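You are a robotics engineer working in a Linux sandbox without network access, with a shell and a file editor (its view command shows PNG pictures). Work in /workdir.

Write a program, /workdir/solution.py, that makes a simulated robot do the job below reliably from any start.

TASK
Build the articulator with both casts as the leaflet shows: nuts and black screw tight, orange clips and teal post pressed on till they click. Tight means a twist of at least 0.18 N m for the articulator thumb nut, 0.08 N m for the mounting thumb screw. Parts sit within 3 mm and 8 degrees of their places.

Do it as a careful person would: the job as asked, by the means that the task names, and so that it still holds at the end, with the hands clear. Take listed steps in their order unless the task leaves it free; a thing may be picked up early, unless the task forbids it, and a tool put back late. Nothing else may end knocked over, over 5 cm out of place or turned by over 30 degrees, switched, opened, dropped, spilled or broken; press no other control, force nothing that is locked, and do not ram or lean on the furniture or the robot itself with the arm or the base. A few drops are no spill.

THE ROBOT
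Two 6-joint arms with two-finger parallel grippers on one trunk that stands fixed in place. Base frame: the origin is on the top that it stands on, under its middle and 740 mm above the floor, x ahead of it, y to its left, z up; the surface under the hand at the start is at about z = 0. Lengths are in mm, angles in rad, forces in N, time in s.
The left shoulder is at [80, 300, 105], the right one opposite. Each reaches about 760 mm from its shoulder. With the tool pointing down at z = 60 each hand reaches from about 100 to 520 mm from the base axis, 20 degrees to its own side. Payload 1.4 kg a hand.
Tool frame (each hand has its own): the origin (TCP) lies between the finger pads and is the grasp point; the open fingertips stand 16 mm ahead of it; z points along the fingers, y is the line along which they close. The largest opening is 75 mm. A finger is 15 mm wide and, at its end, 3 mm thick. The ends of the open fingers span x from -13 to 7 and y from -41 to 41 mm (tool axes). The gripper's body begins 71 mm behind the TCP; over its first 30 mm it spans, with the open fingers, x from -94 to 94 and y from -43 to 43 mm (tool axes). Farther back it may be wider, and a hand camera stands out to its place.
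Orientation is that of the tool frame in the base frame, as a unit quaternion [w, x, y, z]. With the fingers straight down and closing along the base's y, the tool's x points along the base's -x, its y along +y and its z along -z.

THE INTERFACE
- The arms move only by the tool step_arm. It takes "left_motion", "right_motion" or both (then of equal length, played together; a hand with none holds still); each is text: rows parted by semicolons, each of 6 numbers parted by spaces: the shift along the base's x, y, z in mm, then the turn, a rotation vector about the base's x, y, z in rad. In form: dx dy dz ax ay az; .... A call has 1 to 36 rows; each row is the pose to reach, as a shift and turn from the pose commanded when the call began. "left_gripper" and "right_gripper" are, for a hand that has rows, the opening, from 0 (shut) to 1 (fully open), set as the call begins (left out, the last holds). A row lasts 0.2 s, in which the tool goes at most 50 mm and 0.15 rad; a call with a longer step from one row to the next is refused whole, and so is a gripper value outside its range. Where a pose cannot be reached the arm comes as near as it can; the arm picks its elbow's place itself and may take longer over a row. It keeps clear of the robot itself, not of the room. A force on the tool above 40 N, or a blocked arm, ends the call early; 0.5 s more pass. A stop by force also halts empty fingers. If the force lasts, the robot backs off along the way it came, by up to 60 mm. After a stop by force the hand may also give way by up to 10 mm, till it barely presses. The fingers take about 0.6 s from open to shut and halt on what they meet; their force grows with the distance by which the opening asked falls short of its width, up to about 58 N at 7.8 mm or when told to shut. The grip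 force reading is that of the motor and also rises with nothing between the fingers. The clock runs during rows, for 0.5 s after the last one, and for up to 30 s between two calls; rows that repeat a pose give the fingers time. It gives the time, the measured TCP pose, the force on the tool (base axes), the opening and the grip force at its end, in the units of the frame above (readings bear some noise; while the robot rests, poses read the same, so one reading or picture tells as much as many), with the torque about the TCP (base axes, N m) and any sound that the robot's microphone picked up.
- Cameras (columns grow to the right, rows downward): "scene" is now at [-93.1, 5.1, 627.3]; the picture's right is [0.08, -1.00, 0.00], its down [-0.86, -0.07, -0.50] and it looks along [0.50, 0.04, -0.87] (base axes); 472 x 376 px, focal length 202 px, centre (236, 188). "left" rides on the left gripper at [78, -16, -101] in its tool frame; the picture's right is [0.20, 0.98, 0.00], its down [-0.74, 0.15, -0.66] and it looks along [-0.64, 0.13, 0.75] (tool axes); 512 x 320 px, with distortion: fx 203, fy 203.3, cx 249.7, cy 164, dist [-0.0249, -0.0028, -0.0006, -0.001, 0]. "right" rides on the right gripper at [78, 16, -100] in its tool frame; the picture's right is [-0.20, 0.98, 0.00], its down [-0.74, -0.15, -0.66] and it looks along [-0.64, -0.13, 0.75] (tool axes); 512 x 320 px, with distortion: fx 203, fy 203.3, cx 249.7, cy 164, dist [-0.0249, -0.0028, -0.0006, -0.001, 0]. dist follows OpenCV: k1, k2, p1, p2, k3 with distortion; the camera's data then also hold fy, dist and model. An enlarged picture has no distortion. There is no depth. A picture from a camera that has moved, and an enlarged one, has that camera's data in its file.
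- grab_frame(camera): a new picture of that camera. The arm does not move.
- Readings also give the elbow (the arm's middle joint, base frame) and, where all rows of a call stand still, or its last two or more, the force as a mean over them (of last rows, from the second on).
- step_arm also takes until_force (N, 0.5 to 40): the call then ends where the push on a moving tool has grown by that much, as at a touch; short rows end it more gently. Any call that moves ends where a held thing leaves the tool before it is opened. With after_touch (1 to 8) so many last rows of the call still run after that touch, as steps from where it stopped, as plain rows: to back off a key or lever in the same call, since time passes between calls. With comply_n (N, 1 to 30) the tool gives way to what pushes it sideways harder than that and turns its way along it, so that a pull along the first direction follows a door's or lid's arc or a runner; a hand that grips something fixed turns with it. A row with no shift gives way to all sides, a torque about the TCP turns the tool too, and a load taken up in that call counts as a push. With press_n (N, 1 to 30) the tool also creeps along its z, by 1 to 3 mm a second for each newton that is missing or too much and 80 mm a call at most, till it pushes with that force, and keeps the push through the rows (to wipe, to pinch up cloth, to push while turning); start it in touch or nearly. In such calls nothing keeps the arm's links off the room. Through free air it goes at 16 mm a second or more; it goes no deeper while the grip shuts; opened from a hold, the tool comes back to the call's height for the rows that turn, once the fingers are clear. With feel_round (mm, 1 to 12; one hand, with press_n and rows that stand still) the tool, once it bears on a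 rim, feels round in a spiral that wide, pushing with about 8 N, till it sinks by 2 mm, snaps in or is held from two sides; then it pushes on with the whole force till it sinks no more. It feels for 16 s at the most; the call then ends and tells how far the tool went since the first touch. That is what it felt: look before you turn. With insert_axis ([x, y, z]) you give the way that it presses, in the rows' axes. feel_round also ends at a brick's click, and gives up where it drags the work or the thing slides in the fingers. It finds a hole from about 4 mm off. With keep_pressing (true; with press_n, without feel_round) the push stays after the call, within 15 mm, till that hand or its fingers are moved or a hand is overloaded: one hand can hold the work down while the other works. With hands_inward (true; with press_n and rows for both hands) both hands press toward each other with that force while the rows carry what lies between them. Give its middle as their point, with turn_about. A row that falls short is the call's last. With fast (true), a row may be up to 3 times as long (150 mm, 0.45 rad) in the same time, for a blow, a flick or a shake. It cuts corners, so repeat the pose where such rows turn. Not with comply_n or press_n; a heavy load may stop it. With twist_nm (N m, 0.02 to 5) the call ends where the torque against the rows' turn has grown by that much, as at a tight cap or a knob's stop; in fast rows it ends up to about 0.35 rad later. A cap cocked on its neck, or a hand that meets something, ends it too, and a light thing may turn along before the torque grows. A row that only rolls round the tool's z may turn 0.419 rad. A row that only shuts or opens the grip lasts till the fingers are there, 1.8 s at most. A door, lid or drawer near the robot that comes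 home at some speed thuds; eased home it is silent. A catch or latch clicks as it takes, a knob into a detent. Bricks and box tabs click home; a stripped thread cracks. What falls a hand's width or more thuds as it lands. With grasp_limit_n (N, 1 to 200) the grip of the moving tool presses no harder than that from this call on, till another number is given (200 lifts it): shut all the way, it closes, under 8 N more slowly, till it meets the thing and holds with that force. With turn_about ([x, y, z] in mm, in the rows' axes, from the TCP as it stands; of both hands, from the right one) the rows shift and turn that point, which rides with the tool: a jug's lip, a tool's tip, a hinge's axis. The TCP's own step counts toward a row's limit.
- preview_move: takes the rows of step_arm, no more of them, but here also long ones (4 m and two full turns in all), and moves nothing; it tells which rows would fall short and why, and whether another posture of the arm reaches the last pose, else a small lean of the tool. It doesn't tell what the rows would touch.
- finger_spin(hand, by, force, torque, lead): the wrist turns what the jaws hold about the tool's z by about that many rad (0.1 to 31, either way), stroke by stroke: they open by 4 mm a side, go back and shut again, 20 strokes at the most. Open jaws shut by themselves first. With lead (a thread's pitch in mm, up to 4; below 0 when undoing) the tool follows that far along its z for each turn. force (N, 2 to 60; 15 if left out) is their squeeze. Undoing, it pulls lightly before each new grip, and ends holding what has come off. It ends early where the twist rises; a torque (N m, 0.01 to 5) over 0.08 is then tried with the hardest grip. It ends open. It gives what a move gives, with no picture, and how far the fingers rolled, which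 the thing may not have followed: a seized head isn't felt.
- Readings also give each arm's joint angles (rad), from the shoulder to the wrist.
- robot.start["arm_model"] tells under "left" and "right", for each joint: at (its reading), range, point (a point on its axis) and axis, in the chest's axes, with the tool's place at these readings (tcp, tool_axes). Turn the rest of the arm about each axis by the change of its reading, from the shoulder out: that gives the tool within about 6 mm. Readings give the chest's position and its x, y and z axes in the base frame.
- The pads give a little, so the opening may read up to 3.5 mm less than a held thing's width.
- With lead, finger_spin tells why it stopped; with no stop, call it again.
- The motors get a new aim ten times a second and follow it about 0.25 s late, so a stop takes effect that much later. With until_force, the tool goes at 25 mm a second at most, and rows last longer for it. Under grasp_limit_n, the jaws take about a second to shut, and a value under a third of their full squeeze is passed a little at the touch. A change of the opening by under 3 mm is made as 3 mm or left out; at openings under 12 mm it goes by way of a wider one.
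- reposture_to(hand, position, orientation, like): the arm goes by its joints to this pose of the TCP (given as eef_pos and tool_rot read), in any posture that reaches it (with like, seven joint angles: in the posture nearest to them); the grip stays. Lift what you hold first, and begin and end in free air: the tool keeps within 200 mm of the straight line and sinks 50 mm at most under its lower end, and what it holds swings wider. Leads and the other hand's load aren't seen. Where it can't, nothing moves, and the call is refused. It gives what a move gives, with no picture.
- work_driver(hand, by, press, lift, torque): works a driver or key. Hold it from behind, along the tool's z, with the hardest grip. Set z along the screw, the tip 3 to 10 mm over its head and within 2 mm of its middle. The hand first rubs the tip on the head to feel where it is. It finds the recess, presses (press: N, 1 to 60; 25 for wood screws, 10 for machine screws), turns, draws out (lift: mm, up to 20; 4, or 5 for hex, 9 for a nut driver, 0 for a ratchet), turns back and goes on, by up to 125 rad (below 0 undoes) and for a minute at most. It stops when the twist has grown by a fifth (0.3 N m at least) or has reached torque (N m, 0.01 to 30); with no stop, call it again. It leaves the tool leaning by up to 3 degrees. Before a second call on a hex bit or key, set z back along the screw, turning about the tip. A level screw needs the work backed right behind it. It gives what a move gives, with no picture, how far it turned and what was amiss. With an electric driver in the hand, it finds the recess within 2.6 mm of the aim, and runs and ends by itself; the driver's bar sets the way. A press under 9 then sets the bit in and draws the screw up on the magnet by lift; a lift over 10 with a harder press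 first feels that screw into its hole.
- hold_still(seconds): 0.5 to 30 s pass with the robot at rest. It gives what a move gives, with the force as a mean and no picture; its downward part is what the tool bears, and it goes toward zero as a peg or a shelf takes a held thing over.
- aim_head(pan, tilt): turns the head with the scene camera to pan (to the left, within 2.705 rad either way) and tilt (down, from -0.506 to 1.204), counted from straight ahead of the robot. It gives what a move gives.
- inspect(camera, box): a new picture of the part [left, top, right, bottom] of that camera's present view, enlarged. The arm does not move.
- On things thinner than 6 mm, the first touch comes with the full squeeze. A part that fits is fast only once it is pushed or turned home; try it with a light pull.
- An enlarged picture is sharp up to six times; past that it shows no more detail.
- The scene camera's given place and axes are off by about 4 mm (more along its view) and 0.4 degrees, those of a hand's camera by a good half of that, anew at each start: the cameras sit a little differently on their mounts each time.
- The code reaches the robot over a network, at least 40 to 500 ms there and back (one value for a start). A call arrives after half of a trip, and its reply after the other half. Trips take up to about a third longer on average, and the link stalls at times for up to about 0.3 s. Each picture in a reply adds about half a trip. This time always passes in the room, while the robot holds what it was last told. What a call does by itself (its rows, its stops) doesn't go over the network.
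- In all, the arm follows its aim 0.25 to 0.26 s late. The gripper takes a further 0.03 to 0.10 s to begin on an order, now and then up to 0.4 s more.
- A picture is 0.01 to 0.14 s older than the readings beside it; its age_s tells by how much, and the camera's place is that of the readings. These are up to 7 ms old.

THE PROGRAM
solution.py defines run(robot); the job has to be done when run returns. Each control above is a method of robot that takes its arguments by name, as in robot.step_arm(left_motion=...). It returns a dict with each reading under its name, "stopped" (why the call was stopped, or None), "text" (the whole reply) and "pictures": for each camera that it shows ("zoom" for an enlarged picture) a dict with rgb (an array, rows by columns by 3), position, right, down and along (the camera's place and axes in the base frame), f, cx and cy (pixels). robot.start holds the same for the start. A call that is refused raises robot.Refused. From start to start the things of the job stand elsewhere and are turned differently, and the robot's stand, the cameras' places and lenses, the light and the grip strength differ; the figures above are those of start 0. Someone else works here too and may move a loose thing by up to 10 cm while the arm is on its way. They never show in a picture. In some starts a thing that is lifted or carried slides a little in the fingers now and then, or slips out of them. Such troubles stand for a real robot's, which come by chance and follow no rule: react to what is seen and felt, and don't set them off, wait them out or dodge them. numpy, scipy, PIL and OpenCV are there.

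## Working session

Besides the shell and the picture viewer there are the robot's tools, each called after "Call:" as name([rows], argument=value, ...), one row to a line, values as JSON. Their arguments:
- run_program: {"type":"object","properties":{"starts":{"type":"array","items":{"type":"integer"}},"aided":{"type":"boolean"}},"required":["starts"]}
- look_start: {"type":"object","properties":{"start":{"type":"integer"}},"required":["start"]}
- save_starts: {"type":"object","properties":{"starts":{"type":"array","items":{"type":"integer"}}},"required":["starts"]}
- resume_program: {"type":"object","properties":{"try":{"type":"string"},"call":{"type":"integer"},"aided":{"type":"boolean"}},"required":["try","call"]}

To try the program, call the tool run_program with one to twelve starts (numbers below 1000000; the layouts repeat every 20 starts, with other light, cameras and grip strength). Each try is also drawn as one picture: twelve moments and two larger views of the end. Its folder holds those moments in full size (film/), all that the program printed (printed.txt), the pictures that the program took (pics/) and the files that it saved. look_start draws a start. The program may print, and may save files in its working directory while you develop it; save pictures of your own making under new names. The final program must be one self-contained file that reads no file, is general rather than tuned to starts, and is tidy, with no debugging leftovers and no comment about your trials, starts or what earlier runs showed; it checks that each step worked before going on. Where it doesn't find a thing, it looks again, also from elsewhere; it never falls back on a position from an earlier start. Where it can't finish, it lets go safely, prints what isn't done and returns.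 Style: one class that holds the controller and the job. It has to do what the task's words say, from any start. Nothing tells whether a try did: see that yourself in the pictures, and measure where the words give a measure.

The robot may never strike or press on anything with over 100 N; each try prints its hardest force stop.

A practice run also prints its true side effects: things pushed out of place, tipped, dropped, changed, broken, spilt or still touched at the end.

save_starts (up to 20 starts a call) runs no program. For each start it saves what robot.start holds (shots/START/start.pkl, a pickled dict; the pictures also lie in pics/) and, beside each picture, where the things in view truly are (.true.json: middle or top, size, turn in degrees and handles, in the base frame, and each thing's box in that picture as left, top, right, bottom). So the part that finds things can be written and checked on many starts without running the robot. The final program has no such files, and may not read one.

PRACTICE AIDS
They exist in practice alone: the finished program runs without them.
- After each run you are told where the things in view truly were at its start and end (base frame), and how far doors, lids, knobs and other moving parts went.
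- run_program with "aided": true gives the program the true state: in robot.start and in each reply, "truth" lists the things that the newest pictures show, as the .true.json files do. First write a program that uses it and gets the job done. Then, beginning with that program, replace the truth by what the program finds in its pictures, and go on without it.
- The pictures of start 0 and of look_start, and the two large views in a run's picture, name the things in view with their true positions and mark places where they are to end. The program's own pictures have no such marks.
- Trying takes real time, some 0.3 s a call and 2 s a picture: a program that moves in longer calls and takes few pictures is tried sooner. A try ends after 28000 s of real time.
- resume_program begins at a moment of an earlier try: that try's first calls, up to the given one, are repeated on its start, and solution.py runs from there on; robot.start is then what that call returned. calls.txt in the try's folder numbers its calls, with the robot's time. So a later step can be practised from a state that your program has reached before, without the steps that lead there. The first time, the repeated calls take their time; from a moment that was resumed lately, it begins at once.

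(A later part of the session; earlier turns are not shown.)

```bash
cd /workdir && cat src/see.py
```

```text
# ---------------------------------------------------------------------------------------------- the robot

JOINTS = [0, 1, 3, 4, 5, 6]                                    # the real ones among the seven that are read
LINK_WEIGHTS = 9.81e-3 * np.array([0, 1.47, 0.98, 0.47, 0.4, 0.7])     # N m for each mm of lever
SAG = DEG * np.array([0, 0.055, 0.12, 0.5, 1.0, 0])           # bending behind the encoders, for each N m
PLAY = DEG * np.array([0.12, 0.07, 0.07, 0.12, 0.12, 0.12])   # what a joint's reading is off by, anew each move
STICKING = np.array([7, 11, 10, 12, 10, 8]) / 1000            # a joint's way back that undoes its friction
STIFFNESS = np.array([80, 80, 80, 10, 10, 10])                 # of the joints, in N m for each rad
LINKS = [link_shape(60, 50), link_shape(264, 42), link_shape(252, 38), link_shape(110, 45)]
WIDEST = 75.0
MAT_TOP = 8.0


def arm_links(points):
    """Column, upper arm, forearm and wrist as shapes with their poses, from the points of the joints."""
    ends = [(points[0] - [0, 0, 30], points[0]), points[1:3], points[2:4], points[[3, 5]]]
    turns = [cross(np.array([0, 0, 1.0]), unit(b - a)) for a, b in ends]
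    return [(link, pose(a, turn(unit(axis) * np.arctan2(norm(axis), unit(b - a)[2]))))
            for link, (a, b), axis in zip(LINKS, ends, turns)]


class Builder:
    """The controller and the job."""

    def __init__(self, robot):
        self.robot = robot
        self.random = np.random.default_rng(0)
        self.state, self.spread = np.zeros(0), np.zeros((0, 0))
        self.hands = [self.new_hand(side) for side in ("left", "right")]
        self.head = self.new_frame("scene", None, np.eye(4), [4, 4, 8], [0.4] * 3)
        self.mat, self.base, self.holder = (self.new_thing(k, k.name) for k in (MAT, BASE, HOLDER))
        self.parts = [self.new_thing(step[0], f"{step[0].name} ({n + 1})") for n, step in enumerate(LEAFLET)]
        for part, (_, x, y, z, degrees) in zip(self.parts, LEAFLET):
            part.place, part.proud = flat(x, y, z, degrees * DEG), part.kind.proud
        self.upper_arm = next(part for part in self.parts if part.kind is ARM)
        self.things = [self.mat, self.base, self.holder] + self.parts
        self.mat_colours, self.stands = {}, []
        self.done, self.clicked = 0, False
        self.read(robot.start)

    # ------------------------------------------------------------------ what is known, and how well

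    def new_slot(self, deviations, values=0.0):
        first = len(self.state)
        self.state = np.r_[self.state, values + np.zeros(6)]
        self.spread = np.pad(self.spread, (0, 6))
        self.spread[first:, first:] = np.diag(np.square(deviations))
        return slice(first, first + 6)

    def new_frame(self, name, parent, anchor, shift=(0, 0, 0), degrees=(0, 0, 0)):
        slot = self.new_slot(np.r_[shift, DEG * np.array(degrees)])
        return Record(name=name, parent=parent, anchor=anchor, slot=slot)

    def new_thing(self, its_kind, name):
        thing = self.new_frame(name, None, None)
        thing.kind, thing.known = its_kind, False
        return thing

    def new_hand(self, side):
        start = self.robot.start
        model = start["arm_model"][side]
        points = np.array(model["point"])[JOINTS]
        u, _, vt = np.linalg.svd(np.transpose(model["tool_axes"]))
        low, high = np.array(model["range"])[JOINTS].T
        hand = Record(
            name=side, zero=np.array(model["at"])[JOINTS], low=low + 0.04, high=high - 0.04,
            points=points - points[0], axes=unit(np.array(model["axis"])[JOINTS]),
            tool=pose(model["tcp"] - points[0], u @ vt), held=None, grip=None, shapes={}, lag=np.zeros(6),
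            foot=self.new_frame("foot", None, pose(points[0] + start["chest position"]), [5] * 3, [1.2] * 3),
            offset=self.new_slot([3 * DEG] * 6), sag=self.new_slot(0.5 * SAG, SAG), play=self.new_slot(PLAY))
        hand.joints = hand.aim = np.array(start[side + "_joint angles"])[JOINTS]
        read_pose = hand.foot.anchor @ self.kinematics(hand, hand.joints)[0]
        mount = inverse(read_pose) @ camera_pose(start["pictures"][side])
        hand.camera = self.new_frame(side, hand, mount, [2.5] * 3, [0.4] * 3)
        return hand

    def forget(self, slot, deviations):
        self.state[slot] = self.spread[slot] = self.spread[:, slot] = 0
        self.spread[slot, slot] = np.diag(np.square(deviations))

    def loosen(self, frame, shift, degrees, axes=np.eye(4)):
        """Allows for a frame having moved by about so much, along and about axes given in the frame."""
        carry = adjoint(axes) * np.r_[shift, DEG * np.array(degrees)]
        self.spread[frame.slot, frame.slot] += carry @ carry.T

    def assume(self, thing, where, shift, degrees):
        thing.parent, thing.anchor, thing.known = None, where, True
        self.forget(thing.slot, np.r_[shift, DEG * np.array(degrees)])

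    def attach(self, thing, parent):
        """From now on the thing rides with the parent (None: with nothing), where it is now."""
        (where, its_rates), (parent_pose, parent_rates) = self.locate(thing), self.locate(parent)
        change = np.eye(len(self.state))
        change[thing.slot] = adjoint(inverse(where)) @ (its_rates - parent_rates)
        self.spread = change @ self.spread @ change.T
        self.state[thing.slot] = 0
        thing.parent, thing.anchor = parent, inverse(parent_pose) @ where

    def expect(self, thing, relative, shift, degrees):
        """Takes in that a thing lies at about this pose in its parent's frame."""
        miss = inverse(thing.anchor @ twist(self.state[thing.slot])) @ relative
        noise = np.diag(np.square(np.r_[shift, DEG * np.array(degrees)]))
        gain = self.spread[:, thing.slot] @ np.linalg.inv(self.spread[thing.slot, thing.slot] + noise)
        self.state += gain @ np.r_[miss[:3, 3], rotvec(miss)]
        self.spread -= gain @ self.spread[thing.slot]

    @staticmethod
    def kinematics(hand, joints):
        """The tool's pose and the joints' points and axes for a perfect arm, in its foot's frame."""
        frame, points, axes = np.eye(4), [], []
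        for point, axis, angle in zip(hand.points, hand.axes, joints - hand.zero):
            points.append(apply(frame, point))
            axes.append(frame[:3, :3] @ axis)
            rotation = turn(axis * angle)
            frame = frame @ pose(point - rotation @ point, rotation)
        return frame @ hand.tool, np.array(points), np.array(axes)

    def posture(self, hand, joints):
        """The true arm at these readings: tool pose, joint points, joint screws and gravity's torques."""
        tool, points, axes = self.kinematics(hand, joints)
        centres = np.vstack([points[0], (points[1:4] + points[2:5]) / 2, points[5], apply(tool, [-44, 0, -85])])
        levers = np.array([LINK_WEIGHTS[j:] @ (centres[j:] - points[j]) for j in range(6)])
        torques = (cross(levers, np.array([0, 0, -1.0])) * axes).sum(1)
        bent = joints + self.state[hand.offset] + self.state[hand.sag] * torques
        tool, points, axes = self.kinematics(hand, bent)
        foot = hand.foot.anchor @ twist(self.state[hand.foot.slot])
        points, axes = apply(foot, points), axes @ foot[:3, :3].T
        return foot @ tool, points, np.c_[cross(points, axes), axes].T, torques

    def joints(self, hand):
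        return hand.joints + self.state[hand.play]

    def locate(self, frame):
        """The pose of a frame or a hand's tool, and the twist (base axes) that each state entry gives it."""
        if frame is None:
            return np.eye(4), np.zeros((6, len(self.state)))
        if frame in self.hands:
            where, _, screws, torques = self.posture(frame, self.joints(frame))
            rates = self.locate(frame.foot)[1]
            rates[:, frame.offset] = rates[:, frame.play] = screws
            rates[:, frame.sag] = screws * torques
            return where, rates
        where, rates = self.locate(frame.parent)
        where = where @ frame.anchor @ twist(self.state[frame.slot])
        rates[:, frame.slot] += adjoint(where)
        return where, rates

    def where(self, frame):
        if frame is None:
            return np.eye(4)
        if frame in self.hands:
            return self.posture(frame, self.joints(frame))[0]
        return self.where(frame.parent) @ frame.anchor @ twist(self.state[frame.slot])

    def relative(self, frame, to):
        """As locate, but in another frame's axes."""
        (where, rates), (other, other_rates) = self.locate(frame), self.locate(to)
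        return inverse(other) @ where, adjoint(inverse(other)) @ (rates - other_rates)

    def read(self, reply):
        for hand in self.hands:
            joints = np.array(reply[hand.name + "_joint angles"])[JOINTS]
            if (joints != hand.joints).any():
                self.forget(hand.play, PLAY)
                self.spread[hand.offset, hand.offset] += np.diag(np.abs(joints - hand.joints)) * (0.04 * DEG) ** 2
            hand.joints, hand.force, hand.torque = joints, reply[hand.name + "_wrist_force"], reply[hand.name + "_ft_torque"]
            hand.width = reply[hand.name + "_gripper_width"]
            hand.body = self.gripper(hand, hand.width)

    @staticmethod
    def gripper(hand, opening):
        opening = round(float(np.clip(opening, 0.5, WIDEST + 1)), 1)
        if opening not in hand.shapes:
            hand.shapes[opening] = gripper_shape(opening, hand.camera.anchor)
        return hand.shapes[opening]

    def call(self, control, **arguments):
        reply = getattr(self.robot, control)(**arguments)
        if "left_joint angles" in reply:
            self.read(reply)
        self.clicked |= any(sound in str(reply.get("heard")) for sound in ("snap", "click"))
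        return reply

    # ------------------------------------------------------------------ fitting the models to a picture

    def shown(self):
        return [t for t in self.things if t.known and (t.parent is not self.base or self.base.known)]

    def family(self, thing):
        return [thing] + [t for t in self.things if t.parent is thing]

    def bodies(self, view, without=()):
        """All that may hide something in this view, as shapes with their poses in the camera's frame."""
        found = [(t.kind.shape, self.where(t)) for t in self.shown() if t is not self.mat and t not in without]
        for hand in self.hands:
            found += [(hand.body, self.where(hand))] + arm_links(self.posture(hand, self.joints(hand))[1])
        back = inverse(self.where(view.camera))
        return [(body, back @ where) for body, where in found]

    def outlines(self, view, things, spacing=4, fingers=False):
        """The visible outline of each thing, and if asked of the empty fingers before a hand's camera."""
        wanted = [(t, t.kind.shape, t.kind.rough) for t in things]
        hand = view.camera.parent
        if fingers and hand and not hand.held and hand.width > 25:
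            wanted.append((hand, hand.body, 0.25))
        found = []
        for frame, body, rough in wanted:
            where, rates = self.relative(frame, view.camera)
            points, normals = outline(view, body, where, spacing)
            found.append(Record(frame=frame, points=points, normals=normals, rates=rates, rough=rough))
        visible = ~hidden(np.vstack([line.points for line in found]), self.bodies(view))
        for line in found:
            keep, visible = np.split(visible, [len(line.points)])
            line.points, line.normals = line.points[keep], line.normals[keep]
        return [line for line in found if len(line.points) > 3]

    def snap(self, view, things, rates, tries=600):
        """Searches the twists that the state's doubt allows for the one that puts the things' outlines best
        on edges, and moves the state there. Rates tells what twist the state gives them. Returns the score."""
        lines = self.outlines(view, things)
        if not lines:
            return 0.0
        every = 1 + sum(len(line.points) for line in lines) // 220
        points = np.vstack([line.points for line in lines])[::every]
        normals = np.vstack([line.normals for line in lines])[::every]
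        values, vectors = np.linalg.eigh(rates @ self.spread @ rates.T)
        scale = np.sqrt(np.maximum(values, 1e-12))

        def pixels(draws):
            six = (draws * scale) @ vectors.T
            return project(view, points + six[:, None, :3] + cross(six[:, None, 3:], points))

        draws = self.random.normal(size=(tries, 6))
        draws[0] = 0
        extent = np.median(norm(pixels(draws[:50]) - project(view, points)))
        step = 0.4
        while True:
            blur = 4 if extent * step > 7 else 2 if extent * step > 2.5 else 1
            scores = edge_score(view, pixels(draws), normals, blur) - 0.001 * (draws ** 2).sum(1)
            best = np.argsort(-scores)[:tries // 30]
            if extent * step < 0.3:
                break
            draws = np.vstack([draws[best], np.repeat(draws[best], 29, 0)
                               + step * self.random.normal(size=(29 * len(best), 6))])
            step *= 0.55
        self.state += self.spread @ rates.T @ vectors @ (draws[best[0]] / scale)
        return scores[best[0]]

    def measure(self, view, things, share, origin):
        """Each outline's offsets to the edges found near it, as linear equations in the state less origin.

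        Three more unknowns for each outline take up what lighting and blur do to all its points alike."""
        lines = self.outlines(view, things, fingers=self.mat in things)
        for line in lines:
            points, pixels = line.points, project(view, line.points)
            slopes = np.stack([((project(view, points + 0.01 * axis) - pixels) * line.normals).sum(1)
                               for axis in np.eye(3)], 1) / 0.01
            rows = np.c_[slopes, cross(points, slopes)]
            line.noise = np.hypot(0.3, line.rough * norm(slopes))
            doubt = np.sqrt(np.abs(((rows @ (line.rates @ self.spread @ line.rates.T)) * rows).sum(1)))
            line.reach = 1.2 + 2.5 * line.noise + share * np.minimum(2.5 * doubt, 4 + view.focal[0] / 100)
            line.offsets, strength = find_edges(view, pixels, line.normals, line.reach)
            line.valid = strength > 9
            line.target = line.offsets + rows @ (line.rates @ (self.state - origin))
            line.rows = np.c_[rows, line.noise[:, None] * np.c_[np.full(len(rows), 0.5), 0.35 * line.normals]]
            line.misses = line.offsets
        return lines

    def fit(self, view, things, origin):
        """One Kalman step from the state origin, begun at the present state. Returns, for each thing's name,
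        which points of its outline then lie on edges."""
        size = len(self.state)
        for share in (1, 0.5, 0.2, 0):
            lines = self.measure(view, things, share, origin)
            for _ in range(4):
                information, pull, solved = np.zeros((size, size)), np.zeros(size), []
                for line in lines:
                    weights = line.valid / line.noise ** 2 / (1 + len(line.noise) / 60)
                    weights = weights / (1 + (line.misses / (0.35 * line.reach)) ** 2) ** 2
                    normal = (line.rows.T * weights) @ np.c_[line.rows, line.target]
                    extra = np.linalg.solve(normal[6:, 6:9] + np.eye(3), normal[6:])
                    reduced = normal[:6] - normal[:6, 6:9] @ extra
                    information += line.rates.T @ reduced[:, :6] @ line.rates
                    pull += line.rates.T @ reduced[:, 9]
                    solved.append(extra)
                posterior = np.linalg.solve(np.eye(size) + self.spread @ information, self.spread)
                self.state = origin + posterior @ pull
                for line, extra in zip(lines, solved):
                    six = line.rates @ (self.state - origin)
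                    line.misses = line.target - line.rows @ np.r_[six, extra[:, 9] - extra[:, :6] @ six]
        self.spread = (posterior + posterior.T) / 2
        return {line.frame.name: line.valid & (np.abs(line.misses) < 2.2 * line.noise) for line in lines}

    def take_in(self, view):
        """Corrects the state with a picture, unless it makes no sense. A part that doesn't fit is searched for
        close by; failing that it is left out, and is unknown if the bare mat shows in its place."""
        origin, prior, things = self.state.copy(), self.spread.copy(), self.shown()
        held = next((t for t in things if t.parent in self.hands), None)
        rates = self.relative(self.mat, view.camera)[1]
        unsure, shifted = np.trace(rates[3:] @ prior @ rates[3:].T) > (0.8 * DEG) ** 2, []
        while True:
            self.state, self.spread = origin.copy(), prior.copy()
            still = [t for t in things if t is not held]
            if unsure:
                self.snap(view, still, rates, 6000)
            for part in (t for t in shifted if t in things):
                if part is held:
                    self.loosen(held, (4, 0.5, 4), (2, 8, 2), inverse(held.anchor) @ up(8))
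                else:
                    self.loosen(part, (1.2, 1.2, 0.2), (0, 0, 1.2))
                self.snap(view, [part], self.relative(part, view.camera)[1], 1500 if part is held else 300)
            view.hits.update(self.fit(view, things, origin))
            shares = [support(view.hits, [t]) for t in still if support(view.hits, [t], None) is not None]
            if unsure and (len(shares) < 3 or np.median(shares) < 0.65):
                self.state, self.spread, view.hits = origin, prior, {}
                return False
            poor = [t for t in things[1:] if support(view.hits, [t], 1) < (0.6 if t in shifted else 0.5)]
            if held in things and held not in poor + shifted:
                change = (self.state - origin)[held.slot]
                poor += [held] * bool(change @ np.linalg.pinv(prior[held.slot, held.slot]) @ change > 16)
            if not poor:
                return True
            for thing in poor:
                if (thing.parent is not None or thing is self.base) and thing not in shifted:
                    shifted.append(thing)
                else:
                    thing.known = thing.parent is not None or not self.bare(view, thing)
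                    things.remove(thing)

    def refit(self, view, thing, shift, degrees):
        """Searches for a thing round where it was thought to be. Tells whether it was found there."""
        state, spread, family = self.state.copy(), self.spread.copy(), self.family(thing)
        self.loosen(thing, shift, degrees, up(thing.kind.shape.high[2] / 2))
        self.snap(view, family, self.relative(thing, view.camera)[1], 4000)
        view.hits.update(self.fit(view, family, state))
        if support(view.hits, family) > 0.72:
            return True
        self.state, self.spread = state, spread
        return False

    # ------------------------------------------------------------------ finding things

    def mat_colour(self, view):
        """The mat's colour as this camera sees it."""
        spots = self.random.uniform(-1, 1, (4000, 3)) * [110, 470, 0]
        spots = apply(self.relative(self.mat, view.camera)[0], spots)
        pixels = project(view, spots)
        free = in_view(view, spots, pixels) & ~hidden(spots, self.bodies(view))
        if free.sum() > 100:
            colours = sample(view.rgb, pixels[free])
            ranked = colours[np.argsort(blueness(colours))]
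            self.mat_colours[view.camera.name] = np.median(ranked[len(ranked) // 2:-len(ranked) // 5], 0)
        return self.mat_colours.get(view.camera.name, self.mat_colours.get("scene"))

    def coloured(self, view, its_kind):
        middle, spread = its_kind.colour
        colours = tints(cv2.GaussianBlur(view.rgb, (0, 0), 0.8), self.mat_colour(view))
        return np.float32((np.abs(colours - middle) < spread).all(-1))

    def bare(self, view, thing):
        """Whether most of the thing's place is in sight and shows the mat."""
        solid = thing.kind.shape.solids[0]
        points = apply(self.relative(thing, view.camera)[0], 0.8 * solid.points + 0.2 * solid.points.mean(0))
        pixels = project(view, points)
        seen = in_view(view, points, pixels) & ~hidden(points, self.bodies(view, self.family(thing)))
        return seen.mean() > 0.5 and sample(self.coloured(view, MAT), pixels[seen]).mean() > 0.6

    def colour_map(self, view, thing):
        """1 where the picture has the thing's colour, 0 where not, and in between where that can't be told."""
        result = self.coloured(view, thing.kind)
        stands_in = [self.holder] if thing.kind in (PIN, SCREW) else []
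        for body, frame in self.bodies(view, stands_in):
            for solid in body.solids:
                points = apply(frame, solid.points)
                points = points[(points[:, 2] > 10) & (norm(points[:, :2]) < 1.75 * points[:, 2])]
                if len(points) > 2:
                    cv2.fillConvexPoly(result, cv2.convexHull(np.int32(np.round(project(view, points)))), 0.5)
        result[[0, -1]] = result[:, [0, -1]] = 0.5
        return result

    def candidates(self, view, thing):
        """Poses on the mat in which the thing would cover pixels of its own colour, the best first."""
        its_kind, colours = thing.kind, self.colour_map(view, thing)
        solid = its_kind.shape.solids[0]
        centre = (solid.vertices.min(0) + solid.vertices.max(0)) / 2
        inner = self.random.permutation(solid.points - centre)[:60]
        inner *= np.resize([0.88, 0.88, 0.6], len(inner))[:, None]
        radius = norm(solid.vertices[:, :2] - centre[:2]).max()
        step = np.clip(radius / 8, 1.5, 4)
        to_camera = self.relative(self.mat, view.camera)[0]
        xs, ys = np.meshgrid(np.arange(-170, 170, step), np.arange(-530, 530, step))
        spots = np.c_[xs.ravel(), ys.ravel(), np.full(xs.size, its_kind.rest + centre[2])]
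        seen = apply(to_camera, spots)
        pixels = project(view, seen)
        nearby = cv2.blur(np.float32(colours == 1), (1 + int(view.focal[0] / 40),) * 2)
        spots = spots[in_view(view, seen, pixels) & (sample(nearby, pixels) > 0.15)]
        period = 2 * np.pi / max(its_kind.symmetry, 1)
        found = [np.zeros((0, 5))]
        for yaw in np.arange(0, period, step / radius) if its_kind.symmetry else [0.0]:
            offsets = apply(flat(0, 0, 0, yaw), inner)
            scores = sample(colours, project(view, apply(to_camera, spots[:, None] + offsets))).mean(1)
            found.append(np.c_[spots, np.full(len(spots), yaw), scores][scores > 0.68 - 0.02 * len(self.family(thing)[1:])])
        found, chosen = np.vstack(found), []
        while len(found) and len(chosen) < 16:
            best = found[found[:, 4].argmax()]
            chosen.append(self.where(self.mat) @ flat(*best[:4]) @ pose(-centre))
            turned = np.abs((found[:, 3] - best[3] + period / 2) % period - period / 2)
            found = found[(norm(found[:, :2] - best[:2]) > 0.5 * radius) | (turned > 20 * DEG)]
        return [where for where in chosen if all(
            gap(its_kind.shape, where, t.kind.shape, self.where(t)) > -3 for t in self.shown()
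            if t not in (self.mat, self.holder))]

    def seek(self, view, thing):
        """Looks for an unknown thing anywhere on the mat in this view."""
        state, spread, former = self.state.copy(), self.spread.copy(), thing.anchor
        turning, family, rated = (1 if thing.kind.symmetry else 0), self.family(thing), []
        for where in self.candidates(view, thing):
            for shift, degrees in ((3, 12), (1.5, 3)):
                self.assume(thing, where, (shift, shift, 0), (0, 0, degrees * turning))
                rates = adjoint(inverse(self.where(view.camera))) @ self.locate(thing)[1]
                score = self.snap(view, family, rates, 300)
                where = self.where(thing)
            rated.append((score, where))
        for _, where in sorted(rated, key=lambda pair: -pair[0])[:2]:
            self.state, self.spread = state.copy(), spread.copy()
            self.assume(thing, where, (2, 2, 0.05), (0.05, 0.05, 3 * turning))
            points = apply(self.relative(thing, view.camera)[0], thing.kind.shape.solids[0].points)
            in_sight = in_view(view, points, project(view, points)) & ~hidden(points, self.bodies(view, family))
            if in_sight.mean() > 0.7 and support(self.fit(view, family, self.state.copy()), family) > 0.66:
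                return True
        self.state, self.spread, thing.anchor, thing.known = state, spread, former, False
        return False

    def seek_all(self, view):
        """Looks for every unknown thing, the large ones first so that they can't be taken for small ones."""
        unknown = [t for t in self.things[1:] if not t.known and t.parent is None]
        for thing in sorted(unknown, key=lambda t: -norm((t.kind.shape.high - t.kind.shape.low)[:2])):
            if thing.kind is not SCREW or self.holder.known:
                self.seek(view, thing)

    def find_mat(self, picture):
        """Finds the blue mat in a picture of the head's camera."""
        self.head.anchor = camera_pose(picture)
        view = make_view(picture, self.head)
        grid = np.dstack(np.meshgrid(np.arange(-320, 321, 4.0), np.arange(-720, 721, 4.0), [0.0]))
        best, level = 0.0, None
        for degrees in sorted(range(-30, 31, 2), key=abs):
            frame = flat(300, 0, MAT_TOP, degrees * DEG)
            blue = blueness(sample(view.rgb, project(view, apply(inverse(self.head.anchor) @ frame, grid))))
            level = np.percentile(blue, 91) if level is None else level
            cover = cv2.blur(np.float32(np.abs(blue - level) < 0.07), (60, 240), borderType=cv2.BORDER_CONSTANT)
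            if cover.max() > best:
                best, where = cover.max(), frame @ pose(grid[cover > cover.max() - 0.002].mean(0))
        if best < 0.3:
            return False
        self.assume(self.mat, where, (4, 12, 0), (0, 0, 1))
        self.snap(view, [self.mat], self.relative(self.mat, self.head)[1], 1500)
        self.mat.known = support(self.fit(view, [self.mat], self.state.copy()), [self.mat]) > 0.55
        if self.mat.known:
            self.mat_colour(view)
        return self.mat.known
```

```bash
cd /workdir && sed -n 1,360p src/act.py
```

```text
    # ------------------------------------------------------------------ looking

    def picture(self, camera):
        picture = self.call("grab_frame", camera=camera.name)["pictures"][camera.name]
        view = make_view(picture, camera)
        view.good = self.take_in(view)
        assembly = self.family(self.base)
        if self.base.known and support(view.hits, assembly, 1) < 0.55:
            seen = sum(len(view.hits.get(t.name, [])) for t in assembly)
            self.base.known = seen < 120 or self.refit(view, self.base, (6, 6, 0), (0, 0, 3))
        return view

    def enlarge(self, wide, points):
        """Takes in an enlarged picture of the part of a wide one that shows these points."""
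        pixels = project(wide, apply(inverse(self.where(wide.camera)), points))
        pixels = np.clip(pixels, 0, wide.size)
        size = wide.size * np.clip(((np.ptp(pixels, axis=0) + 12) / wide.size).max(), 1 / 6, 0.7)
        corner = np.clip((pixels.min(0) + pixels.max(0) - size) / 2, 0, wide.size - size)
        reply = self.call("inspect", camera=wide.camera.name, box=[int(v) for v in np.r_[corner, corner + size]])
        view = make_view(reply["pictures"]["zoom"], wide.camera)
        view.good = self.take_in(view)
        return view

    def look_at(self, hand, part, also=()):
        """A wide and a close look at a part, and at more points. Tells whether it is where it was thought."""
        view = self.picture(hand.camera)
        if part.known:
            view = self.enlarge(view, np.vstack([apply(self.where(part), part.kind.shape.points), *also]))
        return part.known and support(view.hits, [part]) > 0.55

    def scan_from_head(self):
        wide = self.picture(self.head)
        for y in (120, -120, -360, 360):
            corners = np.c_[box(270, 320, (0, y)), np.full(4, 20)]
            self.seek_all(self.enlarge(wide, apply(self.where(self.mat), corners)))

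    def lookout(self, hand, bearing, facing, radius=215):
        """A tool pose over the hand's side of the table. Both angles are degrees toward the other side."""
        bearing, facing = np.array([bearing, facing]) * (-DEG if hand.name == "left" else DEG)
        place = hand.foot.anchor[:2, 3] + radius * np.array([np.cos(bearing), np.sin(bearing)])
        return pose((*place, 170), pointing_down(facing, 0))

    def scan_from_hand(self, hand, bearing, facing):
        self.travel(hand, self.lookout(hand, bearing, facing), None if hand.held else WIDEST)
        wide = self.picture(hand.camera)
        if wide.good:
            self.seek_all(wide)
        if wide.good and not all(t.known for t in self.things):
            below = box(210, 150, (0, self.relative(hand, self.mat)[0][1, 3]))
            self.seek_all(self.enlarge(wide, apply(self.where(self.mat), np.c_[below, np.full(4, 15)])))

    def survey(self):
        """Finds everything, and learns each arm's errors from a few postures."""
        for tilt in (1.05, 1.2, 0.85):
            self.call("aim_head", pan=0.0, tilt=tilt)
            if self.find_mat(self.call("grab_frame", camera="scene")["pictures"]["scene"]):
                break
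        else:
            raise RuntimeError("the mat isn't in sight")
        self.scan_from_head()
        for hand in self.hands:
            for angles in ((5, 5), (45, 70), (0, 90), (-25, -90)):
                self.scan_from_hand(hand, *angles)
            self.park(hand)

    def search(self, thing):
        """Looks for a thing from everywhere until it is found, first from the side where it last was."""
        if thing.known:
            return
        hands = self.hands[::-1 if thing.anchor is not None and thing.anchor[1, 3] < 0 else 1]
        for lookouts in (((-25, -90), (0, 90), (40, 90)), ((20, -70), (0, 0), (55, 55), (-45, -45), (-30, 60))):
            for hand in hands:
                self.park(self.other(hand))
                for angles in lookouts:
                    self.scan_from_hand(hand, *angles)
                    if thing.known:
                        return
            self.park(hands[1])
            self.scan_from_head()
            if thing.known:
                return
        raise RuntimeError(f"the {thing.name} isn't to be found")

    # ------------------------------------------------------------------ moving an arm

    def other(self, hand):
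        return self.hands[hand is self.hands[0]]

    @staticmethod
    def bearing(hand, where):
        away = where[:2, 3] - hand.foot.anchor[:2, 3]
        return np.arctan2(away[1], away[0])

    def solve(self, hand, goal, joints=None):
        """Readings at which the true tool comes nearest to a pose, and its miss in mm plus degrees."""
        if joints is None:
            bearing = self.bearing(hand, goal)
            roll = (heading(goal) - bearing) % (2 * np.pi) - np.pi
            joints = [bearing * hand.axes[0, 2], 0.4, 1.4, 1.0, 1.57, roll * hand.axes[5, 2]]
            joints = np.clip(joints, hand.low, hand.high)
        last = np.inf
        for _ in range(40):
            where, _, screws, _ = self.posture(hand, joints)
            miss = np.r_[goal[:3, 3] - where[:3, 3], 20 * rotvec(goal @ inverse(where))]
            if norm(miss) < 0.01 or abs(last - norm(miss)) < 0.005 * norm(miss):
                break
            slopes = np.vstack([screws[:3] + cross(screws[3:].T, where[:3, 3]).T, 20 * screws[3:]])
            wish = slopes.T @ miss
            slopes *= ~((joints <= hand.low) & (wish < 0) | (joints >= hand.high) & (wish > 0))
            step = np.linalg.solve(slopes.T @ slopes + np.eye(6), slopes.T @ miss)
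            joints = np.clip(joints + step / max(1, np.abs(step).max() / 0.4), hand.low, hand.high)
            last = norm(miss)
        return joints, norm(miss[:3]) + norm(miss[3:]) / 20 / DEG

    def drive(self, hand, postures, opening=None, rest=2, **options):
        """Takes the arm through postures, one a row or more if need be. Tells whether nothing stopped it."""
        aims, limits = [hand.aim], np.array([48, 0.145]) * (3 if options.get("fast") else 1)
        for joints in postures + postures[-1:] * rest:
            step = inverse(self.kinematics(hand, aims[-1])[0]) @ self.kinematics(hand, joints + hand.lag)[0]
            share = (np.array([norm(step[:3, 3]), norm(rotvec(step))]) / limits).max()
            aims += list(np.linspace(aims[-1], joints + hand.lag, 2 + int(share) + int(share / 1.5))[1:])
        if opening is not None:
            options[hand.name + "_gripper"] = float(np.clip(opening / WIDEST, 0, 1))
        for first in range(1, len(aims), 36):
            origin, rows = self.kinematics(hand, hand.aim)[0], [np.zeros(6)]
            for aim in aims[first:first + 36]:
                where = self.kinematics(hand, aim)[0]
                rotation = rotvec(where @ inverse(origin))
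                rotation = min(rotation, rotation - 2 * np.pi * unit(rotation), key=lambda r: norm(r - rows[-1][3:]))
                rows.append(np.r_[where[:3, 3] - origin[:3, 3], rotation])
            text = "; ".join(" ".join(f"{value:.5f}" for value in row) for row in rows[1:])
            reply = self.call("step_arm", **{hand.name + "_motion": text}, **options)
            self.forget(hand.play, PLAY)
            if reply["stopped"] or any("out of reach" in key for key in reply):
                hand.aim = hand.joints + hand.lag
                return False
            hand.aim = aim
        return True

    def aimed(self, hand):
        """The posture that the arm is told to have, whatever holds it back."""
        return hand.aim - hand.lag

    def rest_free(self, hand, share=1.0):
        """Notes how far the arm trails its command while it touches nothing."""
        hand.lag = hand.lag + share * (hand.aim - self.joints(hand) - hand.lag)

    def relax(self, hand):
        self.drive(hand, [self.joints(hand)])

    def line(self, hand, joints, goal, step):
        """Postures that take the tool straight from where these joints have it to a pose."""
        start = self.posture(hand, joints)[0]
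        shift, rotation = goal[:3, 3] - start[:3, 3], rotvec(goal @ inverse(start))
        count, postures = 1 + int(max(norm(shift) / step, norm(rotation) / 0.1)), []
        for share in np.arange(1, count + 1) / count:
            where = pose(start[:3, 3] + share * shift, turn(share * rotation) @ start[:3, :3])
            joints = self.solve(hand, where, joints)[0]
            postures.append(joints)
        return postures

    def glide(self, hand, goal, step=8, **options):
        return self.drive(hand, self.line(hand, self.aimed(hand), goal, step), **options)

    def run_up(self, hand, joints):
        """Postures that reach one with every joint turning as it will when the tool goes on down, so that
        friction leaves the same offset each time."""
        lower = self.solve(hand, up(-20) @ self.posture(hand, joints)[0], joints)[0]
        back = np.where(lower > joints - 3e-4, STICKING, -STICKING)
        return [np.clip(joints - share * back, hand.low, hand.high) for share in (1, 1, 1, 0.6, 0.3, 0.1, 0)]

    def gaps(self, hand, where, body, ignore=()):
        """Distances from the gripper with its tool at a pose, and from what it holds, to each thing."""
        moving = [(body, where)]
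        if hand.held:
            moving.append((hand.held.kind.shape, where @ self.relative(hand.held, hand)[0]))
        return np.array([min(gap(*mover, t.kind.shape, self.where(t)) for mover in moving)
                         for t in self.things if t.anchor is not None and t is not hand.held and t not in ignore])

    def self_gap(self, hand, joints, body):
        """By how much the gripper keeps farther from its own arm than the robot demands."""
        as_read, points, _ = self.kinematics(hand, joints)
        return min(gap(body, as_read, *link) - kept for link, kept in zip(arm_links(points), (15, 2)))

    def route(self, hand, goal, body, margin):
        """Tool poses on a way that goes up, round the arm itself, over everything else and ends over a pose."""
        first, last = self.aimed(hand), self.solve(hand, goal)[0]
        start, axis = self.posture(hand, first)[0], hand.foot.anchor[:2, 3]
        count = 2 + int(max(norm(goal[:3, 3] - start[:3, 3]) / 25, np.abs(last - first).max() / 0.1))
        floor = MAT_TOP + 16 + (40 + hand.held.kind.tips if hand.held else 70)
        floor *= norm(goal[:2, 3] - start[:2, 3]) > 40
        stations, joints, height = [], first, 0.0
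        for share in np.linspace(0, 1, count):
            where = self.posture(hand, first + share * (last - first))[0]
            where[:3, 3] = start[:3, 3] + share * (goal[:3, 3] - start[:3, 3])
            where[2, 3] = max(where[2, 3], height - 24, floor)
            for _ in range(60):
                joints = self.solve(hand, where, joints)[0]
                if 0 < share < 1 and self.self_gap(hand, joints, body) < margin:
                    where[:2, 3] += 8 * unit(where[:2, 3] - axis)
                elif where[2, 3] < 300 and self.gaps(hand, self.posture(hand, joints)[0], body).min() < 16:
                    where[2, 3] += 6
                else:
                    break
            stations.append(where)
            height = where[2, 3]
        heights = np.array([where[2, 3] for where in stations])
        heights = np.minimum(np.maximum.accumulate(heights), np.maximum.accumulate(heights[::-1])[::-1])
        padded = np.pad(heights, 1, "edge")
        for where, height in zip(stations, np.maximum.reduce([padded[:-2], heights, padded[2:]])):
            where[2, 3] = height
        return stations

    def travel(self, hand, goal, opening=None):
        """Goes up, over everything in the way and down to a pose."""
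        for margin in (12, 30, 45):
            stations = self.route(hand, goal, self.gripper(hand, max(hand.width, opening or 0)), margin)
            if (stations[0] - self.where(hand))[2, 3] > 4:
                self.glide(hand, stations[0], 12, rest=1)
            postures = [self.aimed(hand)]
            for where in stations[1:]:
                postures += self.line(hand, postures[-1], where, 35)
            postures += postures[-1:] * 2 + self.line(hand, postures[-1], goal, 10)
            if self.drive(hand, postures[:-1] + self.run_up(hand, postures[-1]), opening):
                self.rest_free(hand)
                return
        raise RuntimeError(f"the {hand.name} arm was stopped on its way")

    def park(self, hand):
        goal = self.lookout(hand, -40, -40, 250)
        if norm((self.where(hand) - goal)[:3, 3]) > 30:
            self.travel(hand, goal)

    # ------------------------------------------------------------------ choosing a grip

    def awkwardness(self, hand, where, opening, rise, part):
        """The cost of working with the tool at a pose, and up to rise above it; infinite if that can't be."""
        stretch = norm(where[:2, 3] - hand.foot.anchor[:2, 3])
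        if norm(where[:2, 3] - self.other(hand).foot.anchor[:2, 3]) < 220:
            return np.inf
        joints, miss = self.solve(hand, where)
        if miss > 0.3:
            return np.inf
        higher, miss = self.solve(hand, up(rise) @ where, joints)
        if miss > 0.3:
            return np.inf
        body = self.gripper(hand, opening)
        over_mat = apply(inverse(self.where(self.mat)) @ where, body.points)
        to_leaflets = (125 + over_mat[:, 2] / 3 - over_mat[:, 0]).min()
        to_itself = min(self.self_gap(hand, joints, body), self.self_gap(hand, higher, body))
        held, hand.held = hand.held, None
        gaps = np.r_[self.gaps(hand, where, body, (part, self.mat)), to_leaflets, to_itself + 5]
        hand.held = held
        if gaps.min() < 0.5 or to_itself < 0:
            return np.inf
        slack = np.minimum(np.minimum(joints, higher) - hand.low, hand.high - np.maximum(joints, higher))
        return ((np.maximum(12 - gaps, 0) ** 2).sum() / 20 + 150 * (np.maximum(0.25 - slack, 0) ** 2).sum()
                + 0.3 * joints[5] ** 2 + (stretch / 350) ** 2)

    def to_take(self, grip, part, where):
        return self.awkwardness(grip.hand, where @ grip.tool, grip.width + 18, 40, part)

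    def to_seat(self, grip, part, seat):
        return self.awkwardness(grip.hand, seat @ grip.tool, grip.width + 10, part.kind.entry + 8, part)

    @staticmethod
    def likenesses(its_kind):
        count = its_kind.symmetry or 24
        return [flat(0, 0, 0, 2 * np.pi * k / count) for k in range(count)]

    def grips(self, its_kind):
        """Each way to hold a part, the best tilts first. Those alike but for the part's symmetry share a key."""
        for tilt in sorted((0, 5, 10, 15, 20, 25, 30, 35, 42), key=lambda t: abs(t - its_kind.tilt)):
            for direction, x, y, width in its_kind.grips:
                for degrees in range(0, 360, 15) if direction is None else [direction]:
                    rotation = pointing_down(degrees * DEG, tilt * DEG)
                    tip = np.array([x, y, its_kind.tips + 6 * np.sin(tilt * DEG)])
                    for hand in self.hands:
                        yield Record(hand=hand, tool=pose(tip - rotation @ [-1, 0, 16], rotation), width=width,
                                     cost=((tilt - its_kind.tilt) / 10) ** 2,
                                     key=(hand.name, tilt, x, degrees if its_kind.symmetry else 0))

    def choose_grip(self, part, lies, seat):
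        """The best grip to take a part where it lies and put it on a seat; either pose may be None."""
        best, at_seat = Record(cost=np.inf), {}
        for grip in self.grips(part.kind):
            if grip.cost + at_seat.get(grip.key, 0) >= best.cost:
                continue
            if lies is not None:
                grip.cost += self.to_take(grip, part, lies)
            if seat is not None and grip.cost < best.cost:
                if grip.key not in at_seat:
                    at_seat[grip.key] = min(self.to_seat(grip, part, seat @ turned)
                                            for turned in self.likenesses(part.kind))
                grip.cost += at_seat[grip.key]
            if grip.cost < best.cost:
                best = grip
        return best

    def free_spots(self, part, hands):
        """Places on the mat with room for a part, those that the hands reach best first."""
        taken = [(t.kind.shape, self.where(t)) for t in self.things[1:] if t.anchor is not None and t is not part]
        spots = [self.where(self.mat) @ flat(x, y, 0) for x in range(-70, 71, 35) for y in range(-400, 401, 40)]
        spots = [spot for spot in spots if all(gap(part.kind.shape, spot, *it) > 24 for it in taken + self.stands)]
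        return sorted(spots, key=lambda spot: sum((norm((spot - h.foot.anchor)[:2, 3]) - 280) ** 2 for h in hands))

    def changeover(self, part, seat):
        """A grip and a free pose on the mat to bring a part to, from where it is easily taken to its seat."""
        first, second = self.choose_grip(part, self.where(part), None), self.choose_grip(part, None, seat)
        best = np.inf, first, None
        if first.cost + second.cost == np.inf:
            return best
        for spot in self.free_spots(part, (first.hand, second.hand))[:6]:
            poses = [spot @ flat(0, 0, 0, degrees * DEG) for degrees in range(0, 360, 30)]
            down, again = (np.array([self.to_take(grip, part, where) for where in poses]) for grip in (first, second))
            alike = part.kind.symmetry or len(poses)
            costs = first.cost + second.cost + down + np.tile(again.reshape(alike, -1).min(0), alike)
            if costs.min() < best[0]:
                best = costs.min(), first, poses[costs.argmin()]
        return best

    # ------------------------------------------------------------------ taking a part

    def fetch(self, part):
        """Takes a part, if need be by way of a free spot, so that it can be brought to its place."""
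        changeovers = 0 if part.kind in (PIN, SCREW) else 3
        for _ in range(10):
            self.search(self.base)
            self.search(part)
            seat = self.seat(part)
            grip, spot = self.choose_grip(part, self.where(part), seat), None
            if grip.cost > 25 and changeovers:
                cost, first, free_spot = self.changeover(part, seat)
                if cost + 10 < grip.cost:
                    grip, spot = first, free_spot
            if grip.cost == np.inf:
                raise RuntimeError(f"no hand can bring the {part.name} to its place")
            if self.pick(part, grip):
                if spot is None:
                    return grip
                changeovers -= 1
                self.set_down(part, grip, spot)
        raise RuntimeError(f"the {part.name} couldn't be taken")

    def pick(self, part, grip):
        hand = grip.hand
        self.park(self.other(hand))
        above = part.kind.shape.high[2] - part.kind.tips + 18
        self.travel(hand, up(above) @ self.where(part) @ grip.tool, grip.width + 18)
        self.loosen(part, (1.5, 1.5, 0), (0, 0, 2))
        if all(self.near(part, grip, height) for height in (2, 0)) and self.grasp(part, grip):
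            if part.kind in (SLEEVE, ARM):
                self.stands.append((part.kind.shape, self.where(part)))
            return True
        self.look_again(hand, part)
        return False

    def look_again(self, hand, part):
        """Backs off from a part that isn't where it was thought to be, and looks for it round there."""
```

```bash
cd /workdir && sed -n 361,700p src/act.py; cat src/end.py
```

```text
        self.travel(hand, up(50) @ self.where(hand), WIDEST)
        part.parent, part.anchor, part.known = None, self.where(part), False
        self.seek(self.picture(hand.camera), part)

    def near(self, part, grip, height):
        """Looks at a part again, and if it is still there brings the open fingers to height over the grip."""
        self.loosen(part, (0.4, 0.4, 0), (0, 0, 0.5))
        if not self.look_at(grip.hand, part):
            return False
        self.rest_free(grip.hand)
        return self.glide(grip.hand, up(height) @ self.where(part) @ grip.tool, 6)

    def holds(self, grip):
        return abs(grip.hand.width - grip.width + 1) < 4.5

    def grasp(self, part, grip):
        hand = grip.hand
        self.drive(hand, [self.aimed(hand)], 0, rest=8, grasp_limit_n=part.kind.squeeze)
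        if self.holds(grip):
            hand.held, hand.grip = part, grip
            self.loosen(part, (1, 1, 0.25), (0.7, 0.7, 2))
            if self.look_at(hand, part):
                self.attach(part, hand)
                return True
        self.let_go(grip)
        return False

    def let_go(self, grip):
        hand = grip.hand
        if hand.held and hand.held.parent is hand:
            self.attach(hand.held, None)
        hand.held = None
        self.drive(hand, [self.aimed(hand)], grip.width + 10, rest=4)

    def carrying(self, part, where):
        """The tool's pose that puts a held part at a pose."""
        return where @ inverse(self.relative(part, part.parent)[0])

    def still_held(self, part, grip, also=()):
        """Looks at the part in the fingers, in which it may have moved a little."""
        self.loosen(part, (0.3, 0.1, 0.3), (0.2, 0.6, 0.2), inverse(part.anchor) @ up(8))
        return self.holds(grip) and self.look_at(grip.hand, part, also)

    def set_down(self, part, grip, spot):
        hand = grip.hand
        self.travel(hand, self.carrying(part, up(12) @ spot))
        self.still_held(part, grip)
        self.glide(hand, self.carrying(part, up(-4) @ spot), 3)
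        self.let_go(grip)
        self.assume(part, spot, (2, 2, 0.05), (0.05, 0.05, 2))
        self.look_at(hand, part)

    def put_aside(self, part, grip):
        """Lays down a part that can't be made out in the fingers, if it is there at all, and looks for it."""
        hand = grip.hand
        if hand.width > 4:
            spots = [spot @ flat(0, 0, 0, heading(self.where(part))) for spot in self.free_spots(part, [hand])[:12]]
            self.set_down(part, grip, min(spots, key=lambda spot: self.to_take(grip, part, spot)))
        else:
            self.let_go(grip)
        self.look_again(hand, part)

    # ------------------------------------------------------------------ placing a part

    def seat(self, part, height=0.0):
        """The pose in which a part comes to rest on the articulator, or one so high over it."""
        place = part.place @ up(part.proud + height)
        if part.kind.on_arm:
            arm = self.relative(self.upper_arm, self.base)[0]
            place = flat(*arm[:2, 3], 0, heading(arm)) @ place
        return self.where(self.base) @ place

    def misfit(self, part):
        """How far a part's mating features lie beside those of its seat, and how high it is over it."""
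        miss = inverse(self.seat(part)) @ self.where(part)
        turned = abs(heading(miss)) * (part.kind.symmetry > 0)
        return norm(miss[:2, 3]) + part.kind.span * turned + 10 * lean(miss), miss[2, 3]

    def nudge(self):
        """Allows for what the hand's work may do to the articulator and the loose parts on it."""
        self.loosen(self.base, (0.15, 0.15, 0), (0, 0, 0.1))
        for part in self.family(self.base)[1:]:
            part.anchor = part.anchor @ twist(self.state[part.slot])
            self.forget(part.slot, [0.4, 0.4, 0.1, 0.1 * DEG, 0.1 * DEG, 0.5 * DEG])

    def line_up(self, part, grip):
        """Brings the held part just over its seat, looking and correcting in turn."""
        hand, hover = grip.hand, part.kind.entry + 4
        for attempt in range(6):
            self.nudge()
            guide = apply(self.seat(part, part.kind.entry - 12), np.c_[box(30, 30), np.zeros(4)])
            if not self.still_held(part, grip, [guide]):
                return False
            if not self.base.known:
                self.search(self.base)
                self.travel(hand, self.carrying(part, self.seat(part, hover)))
                continue
            self.rest_free(hand, 1 / (attempt + 1))
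            beside, height = self.misfit(part)
            if beside < 0.7 + 0.2 * attempt and abs(height - hover) < 3:
                break
            goal = self.carrying(part, self.seat(part, hover))
            self.drive(hand, self.run_up(hand, self.solve(hand, goal, self.joints(hand))[0]))
        return True

    def wiggle(self, part, hand, where, radius):
        postures = [self.aimed(hand)]
        for x, y in np.vstack([circle(radius, corners=10), circle(radius / 2, corners=6), (0, 0)]):
            turned = x * y / radius / max(part.kind.span, 15)
            postures.append(self.solve(hand, self.carrying(part, where @ flat(x, y, 0, turned)), postures[-1])[0])
        self.drive(hand, postures)

    def lower(self, part, grip):
        """Lowers the lined-up part onto its seat, wiggling it where it catches. Tells whether it got there."""
        hand, entry = grip.hand, part.kind.entry
        for height, good in [(entry - 9, entry - 4)] * (entry > 16) + [(-5, 2)]:
            self.glide(hand, self.carrying(part, self.seat(part, height)), 2 if height > entry - 22 else 5)
            for radius in (1.5, 2.5, None):
                if height > 0 and self.misfit(part)[1] < good:
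                    break
                self.nudge()
                if not self.still_held(part, grip):
                    return False
                if self.misfit(part)[1] < good:
                    break
                if not radius:
                    return False
                self.wiggle(part, hand, self.seat(part, height - 2), radius)
        return True

    def put(self, part, grip):
        """Brings a held part to its seat and leaves it there. Tells whether it then sits as it should."""
        hand, hover = grip.hand, part.kind.entry + 4
        part.place = part.place @ min(self.likenesses(part.kind),
                                      key=lambda turned: self.to_seat(grip, part, self.seat(part) @ turned))
        self.travel(hand, self.carrying(part, self.seat(part, hover)))
        self.clicked, seated = False, False
        for _ in range(4):
            if not self.line_up(part, grip):
                break
            seated = self.lower(part, grip) and (not part.kind.clicks or self.press(part, hand))
            if seated:
                break
            self.glide(hand, self.carrying(part, self.seat(part, hover)))
        if not seated:
            self.put_aside(part, grip)
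            return False
        self.relax(hand)
        self.let_go(grip)
        return self.sits(part, hand)

    def sits(self, part, hand):
        """Looks at a part that was let go. If it is on its seat, it counts as built in from now on."""
        self.nudge()
        self.attach(part, self.base)
        self.loosen(part, (0.5, 0.5, 1), (1, 1, 1))
        if not (self.look_at(hand, part) or self.refit(self.picture(hand.camera), part, (6, 6, 3), (10, 10, 10))):
            self.look_again(hand, part)
            return False
        beside, height = self.misfit(part)
        if beside > 3 + part.kind.span / 40 or height > 2.4:
            self.attach(part, None)
            return False
        self.settle(part)
        return True

    def settle(self, part):
        seat = inverse(self.where(self.base)) @ self.seat(part)
        self.expect(part, seat, (0.6, 0.6, 0.5), (0.3, 0.3, 2 if part.kind.symmetry else 100))

    # ------------------------------------------------------------------ making a part fast

    def press(self, part, hand):
        """Pushes the held part straight down, harder and harder, until it clicks. Tells whether it did."""
        start = self.joints(hand)
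        screws = self.posture(hand, start)[2]
        levers = (screws[:3] + cross(screws[3:].T, self.where(part)[:3, 3]).T)[2] / 1000
        for force in range(10, 43, 4):
            if self.clicked or not self.drive(hand, [start - force * levers / STIFFNESS], rest=1):
                break
        self.drive(hand, [start])
        if self.clicked:
            part.proud = 0.0
        return self.clicked

    def longest_stroke(self, part, centre, opening):
        """The hand and the tool's headings, 5 degrees apart, of the longest clockwise roll about a point."""
        best = None, []
        for leaning in (3, 9):
            for hand in self.hands:
                run = []
                for yaw in self.bearing(hand, pose(centre)) + DEG * np.arange(120, -121, -5):
                    joints, miss = self.solve(hand, pose(centre, pointing_down(yaw, 0)))
                    where = self.posture(hand, joints)[0]
                    free = (miss < leaning and self.awkwardness(hand, where, opening, 0, part) < 25
                            and self.gaps(hand, where, self.gripper(hand, opening), [part]).min() > 2.5)
                    run = run + [yaw] if free else []
                    best = max(best, (hand, run), key=lambda stroke: len(stroke[1]))
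            if len(best[1]) > 18:
                break
        if len(best[1]) < 8:
            raise RuntimeError(f"no hand can turn the {part.name}")
        return best

    def astride(self, part, yaw):
        """The tool's pose with the fingers beside the head of a nut or screw."""
        return pose(apply(self.where(self.base) @ part.place, [0, 0, part.kind.tips + 17]), pointing_down(yaw, 0))

    def reach_round(self, part, opening):
        """Brings open fingers beside a nut or screw. Returns the hand and the headings of its stroke."""
        for _ in range(4):
            self.search(self.base)
            hand, yaws = self.longest_stroke(part, self.astride(part, 0)[:3, 3], opening)
            self.park(self.other(hand))
            self.travel(hand, up(28) @ self.astride(part, yaws[0]), opening)
            self.look_at(hand, part)
            if self.base.known and self.glide(hand, self.astride(part, yaws[0]), 5):
                self.look_at(hand, part)
                return hand, yaws
        raise RuntimeError(f"the fingers don't get round the {part.name}")

    def rolling(self, part, hand, yaws, depth):
        """Postures that roll the tool about a nut or screw, bearing down on it so that the base keeps its hold."""
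        postures = [None]
        for yaw in yaws:
            postures.append(self.solve(hand, up(-depth) @ self.astride(part, yaw), postures[-1])[0])
        return postures[1:]

    def clamp(self, part, hand, yaw):
        """Shuts the fingers hard on a nut or screw. Tells whether they hold it."""
        self.drive(hand, self.rolling(part, hand, [yaw], 0), 0, rest=6, grasp_limit_n=200)
        return abs(hand.width - part.kind.grips[0][3] + 1) < 3.5

    def spin(self, part, hand, yaws):
        """Turns a clamped nut or screw by one stroke. Tells whether it resisted."""
        return not self.drive(hand, self.rolling(part, hand, yaws[:1] * 2 + yaws, 7), rest=1, twist_nm=0.12)

    def tighten(self, part, hand, yaw):
        """Turns a clamped nut or screw in small steps while the base stays put. Tells whether the wanted twist
        was felt."""
        facing, twists = heading(self.where(self.base)), [0.0]
        for joints in self.rolling(part, hand, yaw - DEG * np.arange(0, 36, 1.2), 7):
            if not self.drive(hand, [joints], rest=0):
                break
            twists.append(hand.torque[2])
            if min(twists[-2:]) > part.kind.torque:
                return True
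            if len(twists) % 3 == 0:
                self.loosen(self.base, (0.7, 0.7, 0), (0, 0, 1))
                self.picture(hand.camera)
                if not self.base.known or np.cos(heading(self.where(self.base)) - facing) < np.cos(1.5 * DEG):
                    break
        return False

    def turn_back(self, part, hand, yaws, opening):
        """Lets go of a nut or screw, rolls back to where a stroke begins and looks how far down it is."""
        self.relax(hand)
        postures = self.rolling(part, hand, yaws, 0)
        reached = np.argmin([abs(joints[5] - hand.joints[5]) for joints in postures])
        postures = [self.joints(hand)] * 2 + postures[reached::-4] + postures[:1]
        if self.drive(hand, postures, opening, rest=4, fast=True):
            self.rest_free(hand, 0.4 if reached > len(yaws) - 3 else 1)
        self.nudge()
        self.loosen(part, (0, 0, 0.7), (0, 0, 0))
        self.look_at(hand, part)

    def screw_down(self, part):
        """Turns a nut or screw until it is snug on its seat, and then tight. Tells whether it got so."""
        opening = part.kind.grips[0][3] + 14
        for _ in range(3):
            (hand, yaws), snug = self.reach_round(part, opening), False
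            for _ in range(6 + 700 // len(yaws)):
                if not (self.base.known and self.clamp(part, hand, yaws[0])):
                    break
                resisted = self.tighten(part, hand, yaws[0]) if snug else self.spin(part, hand, yaws)
                self.turn_back(part, hand, yaws, opening)
                down = resisted and self.misfit(part)[1] + part.proud < 2
                if down and snug:
                    part.proud = 0.0
                    if part.kind.on_arm:
                        self.straighten(part, hand, opening)
                    return self.sits(part, hand)
                snug = down
            self.glide(hand, up(28) @ self.where(hand), opening=opening)
        return False

    def straighten(self, screw, hand, opening):
        """With the fingers round the screw, shifts it sideways until the upper arm lies along the base."""
        pin = next(part for part in self.parts if part.kind is PIN)
        tool = self.where(hand)
        for attempt in range(6):
            self.nudge()
            self.look_at(hand, self.upper_arm)
            aside = (inverse(self.where(self.base)) @ self.seat(pin))[1, 3]
            if abs(aside) < 1.2 + 0.1 * attempt:
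                break
            tool[:2, 3] = self.where(screw)[:2, 3]
            self.glide(hand, tool, opening=0, rest=5, grasp_limit_n=18)
            shift = -(aside / 2 + np.sign(aside) * (2 + attempt / 2)) * self.where(self.base)[:3, 1]
            self.glide(hand, pose(shift) @ tool, 1)
            self.drive(hand, [self.joints(hand)], opening, rest=3)

    # ------------------------------------------------------------------ the job

    def step(self, part):
        for _ in range(5):
            if self.put(part, self.fetch(part)):
                break
        else:
            raise RuntimeError(f"the {part.name} doesn't go into its place")
        if part.kind.torque and not self.screw_down(part):
            raise RuntimeError(f"the {part.name} doesn't get tight")

    def withdraw(self):
        """Lays down whatever the hands still hold and takes them clear of the work."""
        for hand in sorted(self.hands, key=lambda hand: abs(self.where(hand)[1, 3])):
            try:
                if hand.held:
                    self.put_aside(hand.held, hand.grip)
                self.park(hand)
            except (RuntimeError, self.robot.Refused) as trouble:
                print(f"The {hand.name} hand isn't clear: {trouble}.")

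    def work(self):
        if not self.mat.known:
            self.survey()
        for part in self.parts[self.done:]:
            self.step(part)
            self.done += 1

    def build(self):
        try:
            self.work()
        except (RuntimeError, self.robot.Refused) as trouble:
            print(f"Giving up: {trouble}.")
        self.withdraw()
        missing = [part.name for part in self.parts[self.done:]]
        print("Not done: " + ", ".join(missing) + "." if missing else "The articulator is built.")


def run(robot):
    Builder(robot).build()
```

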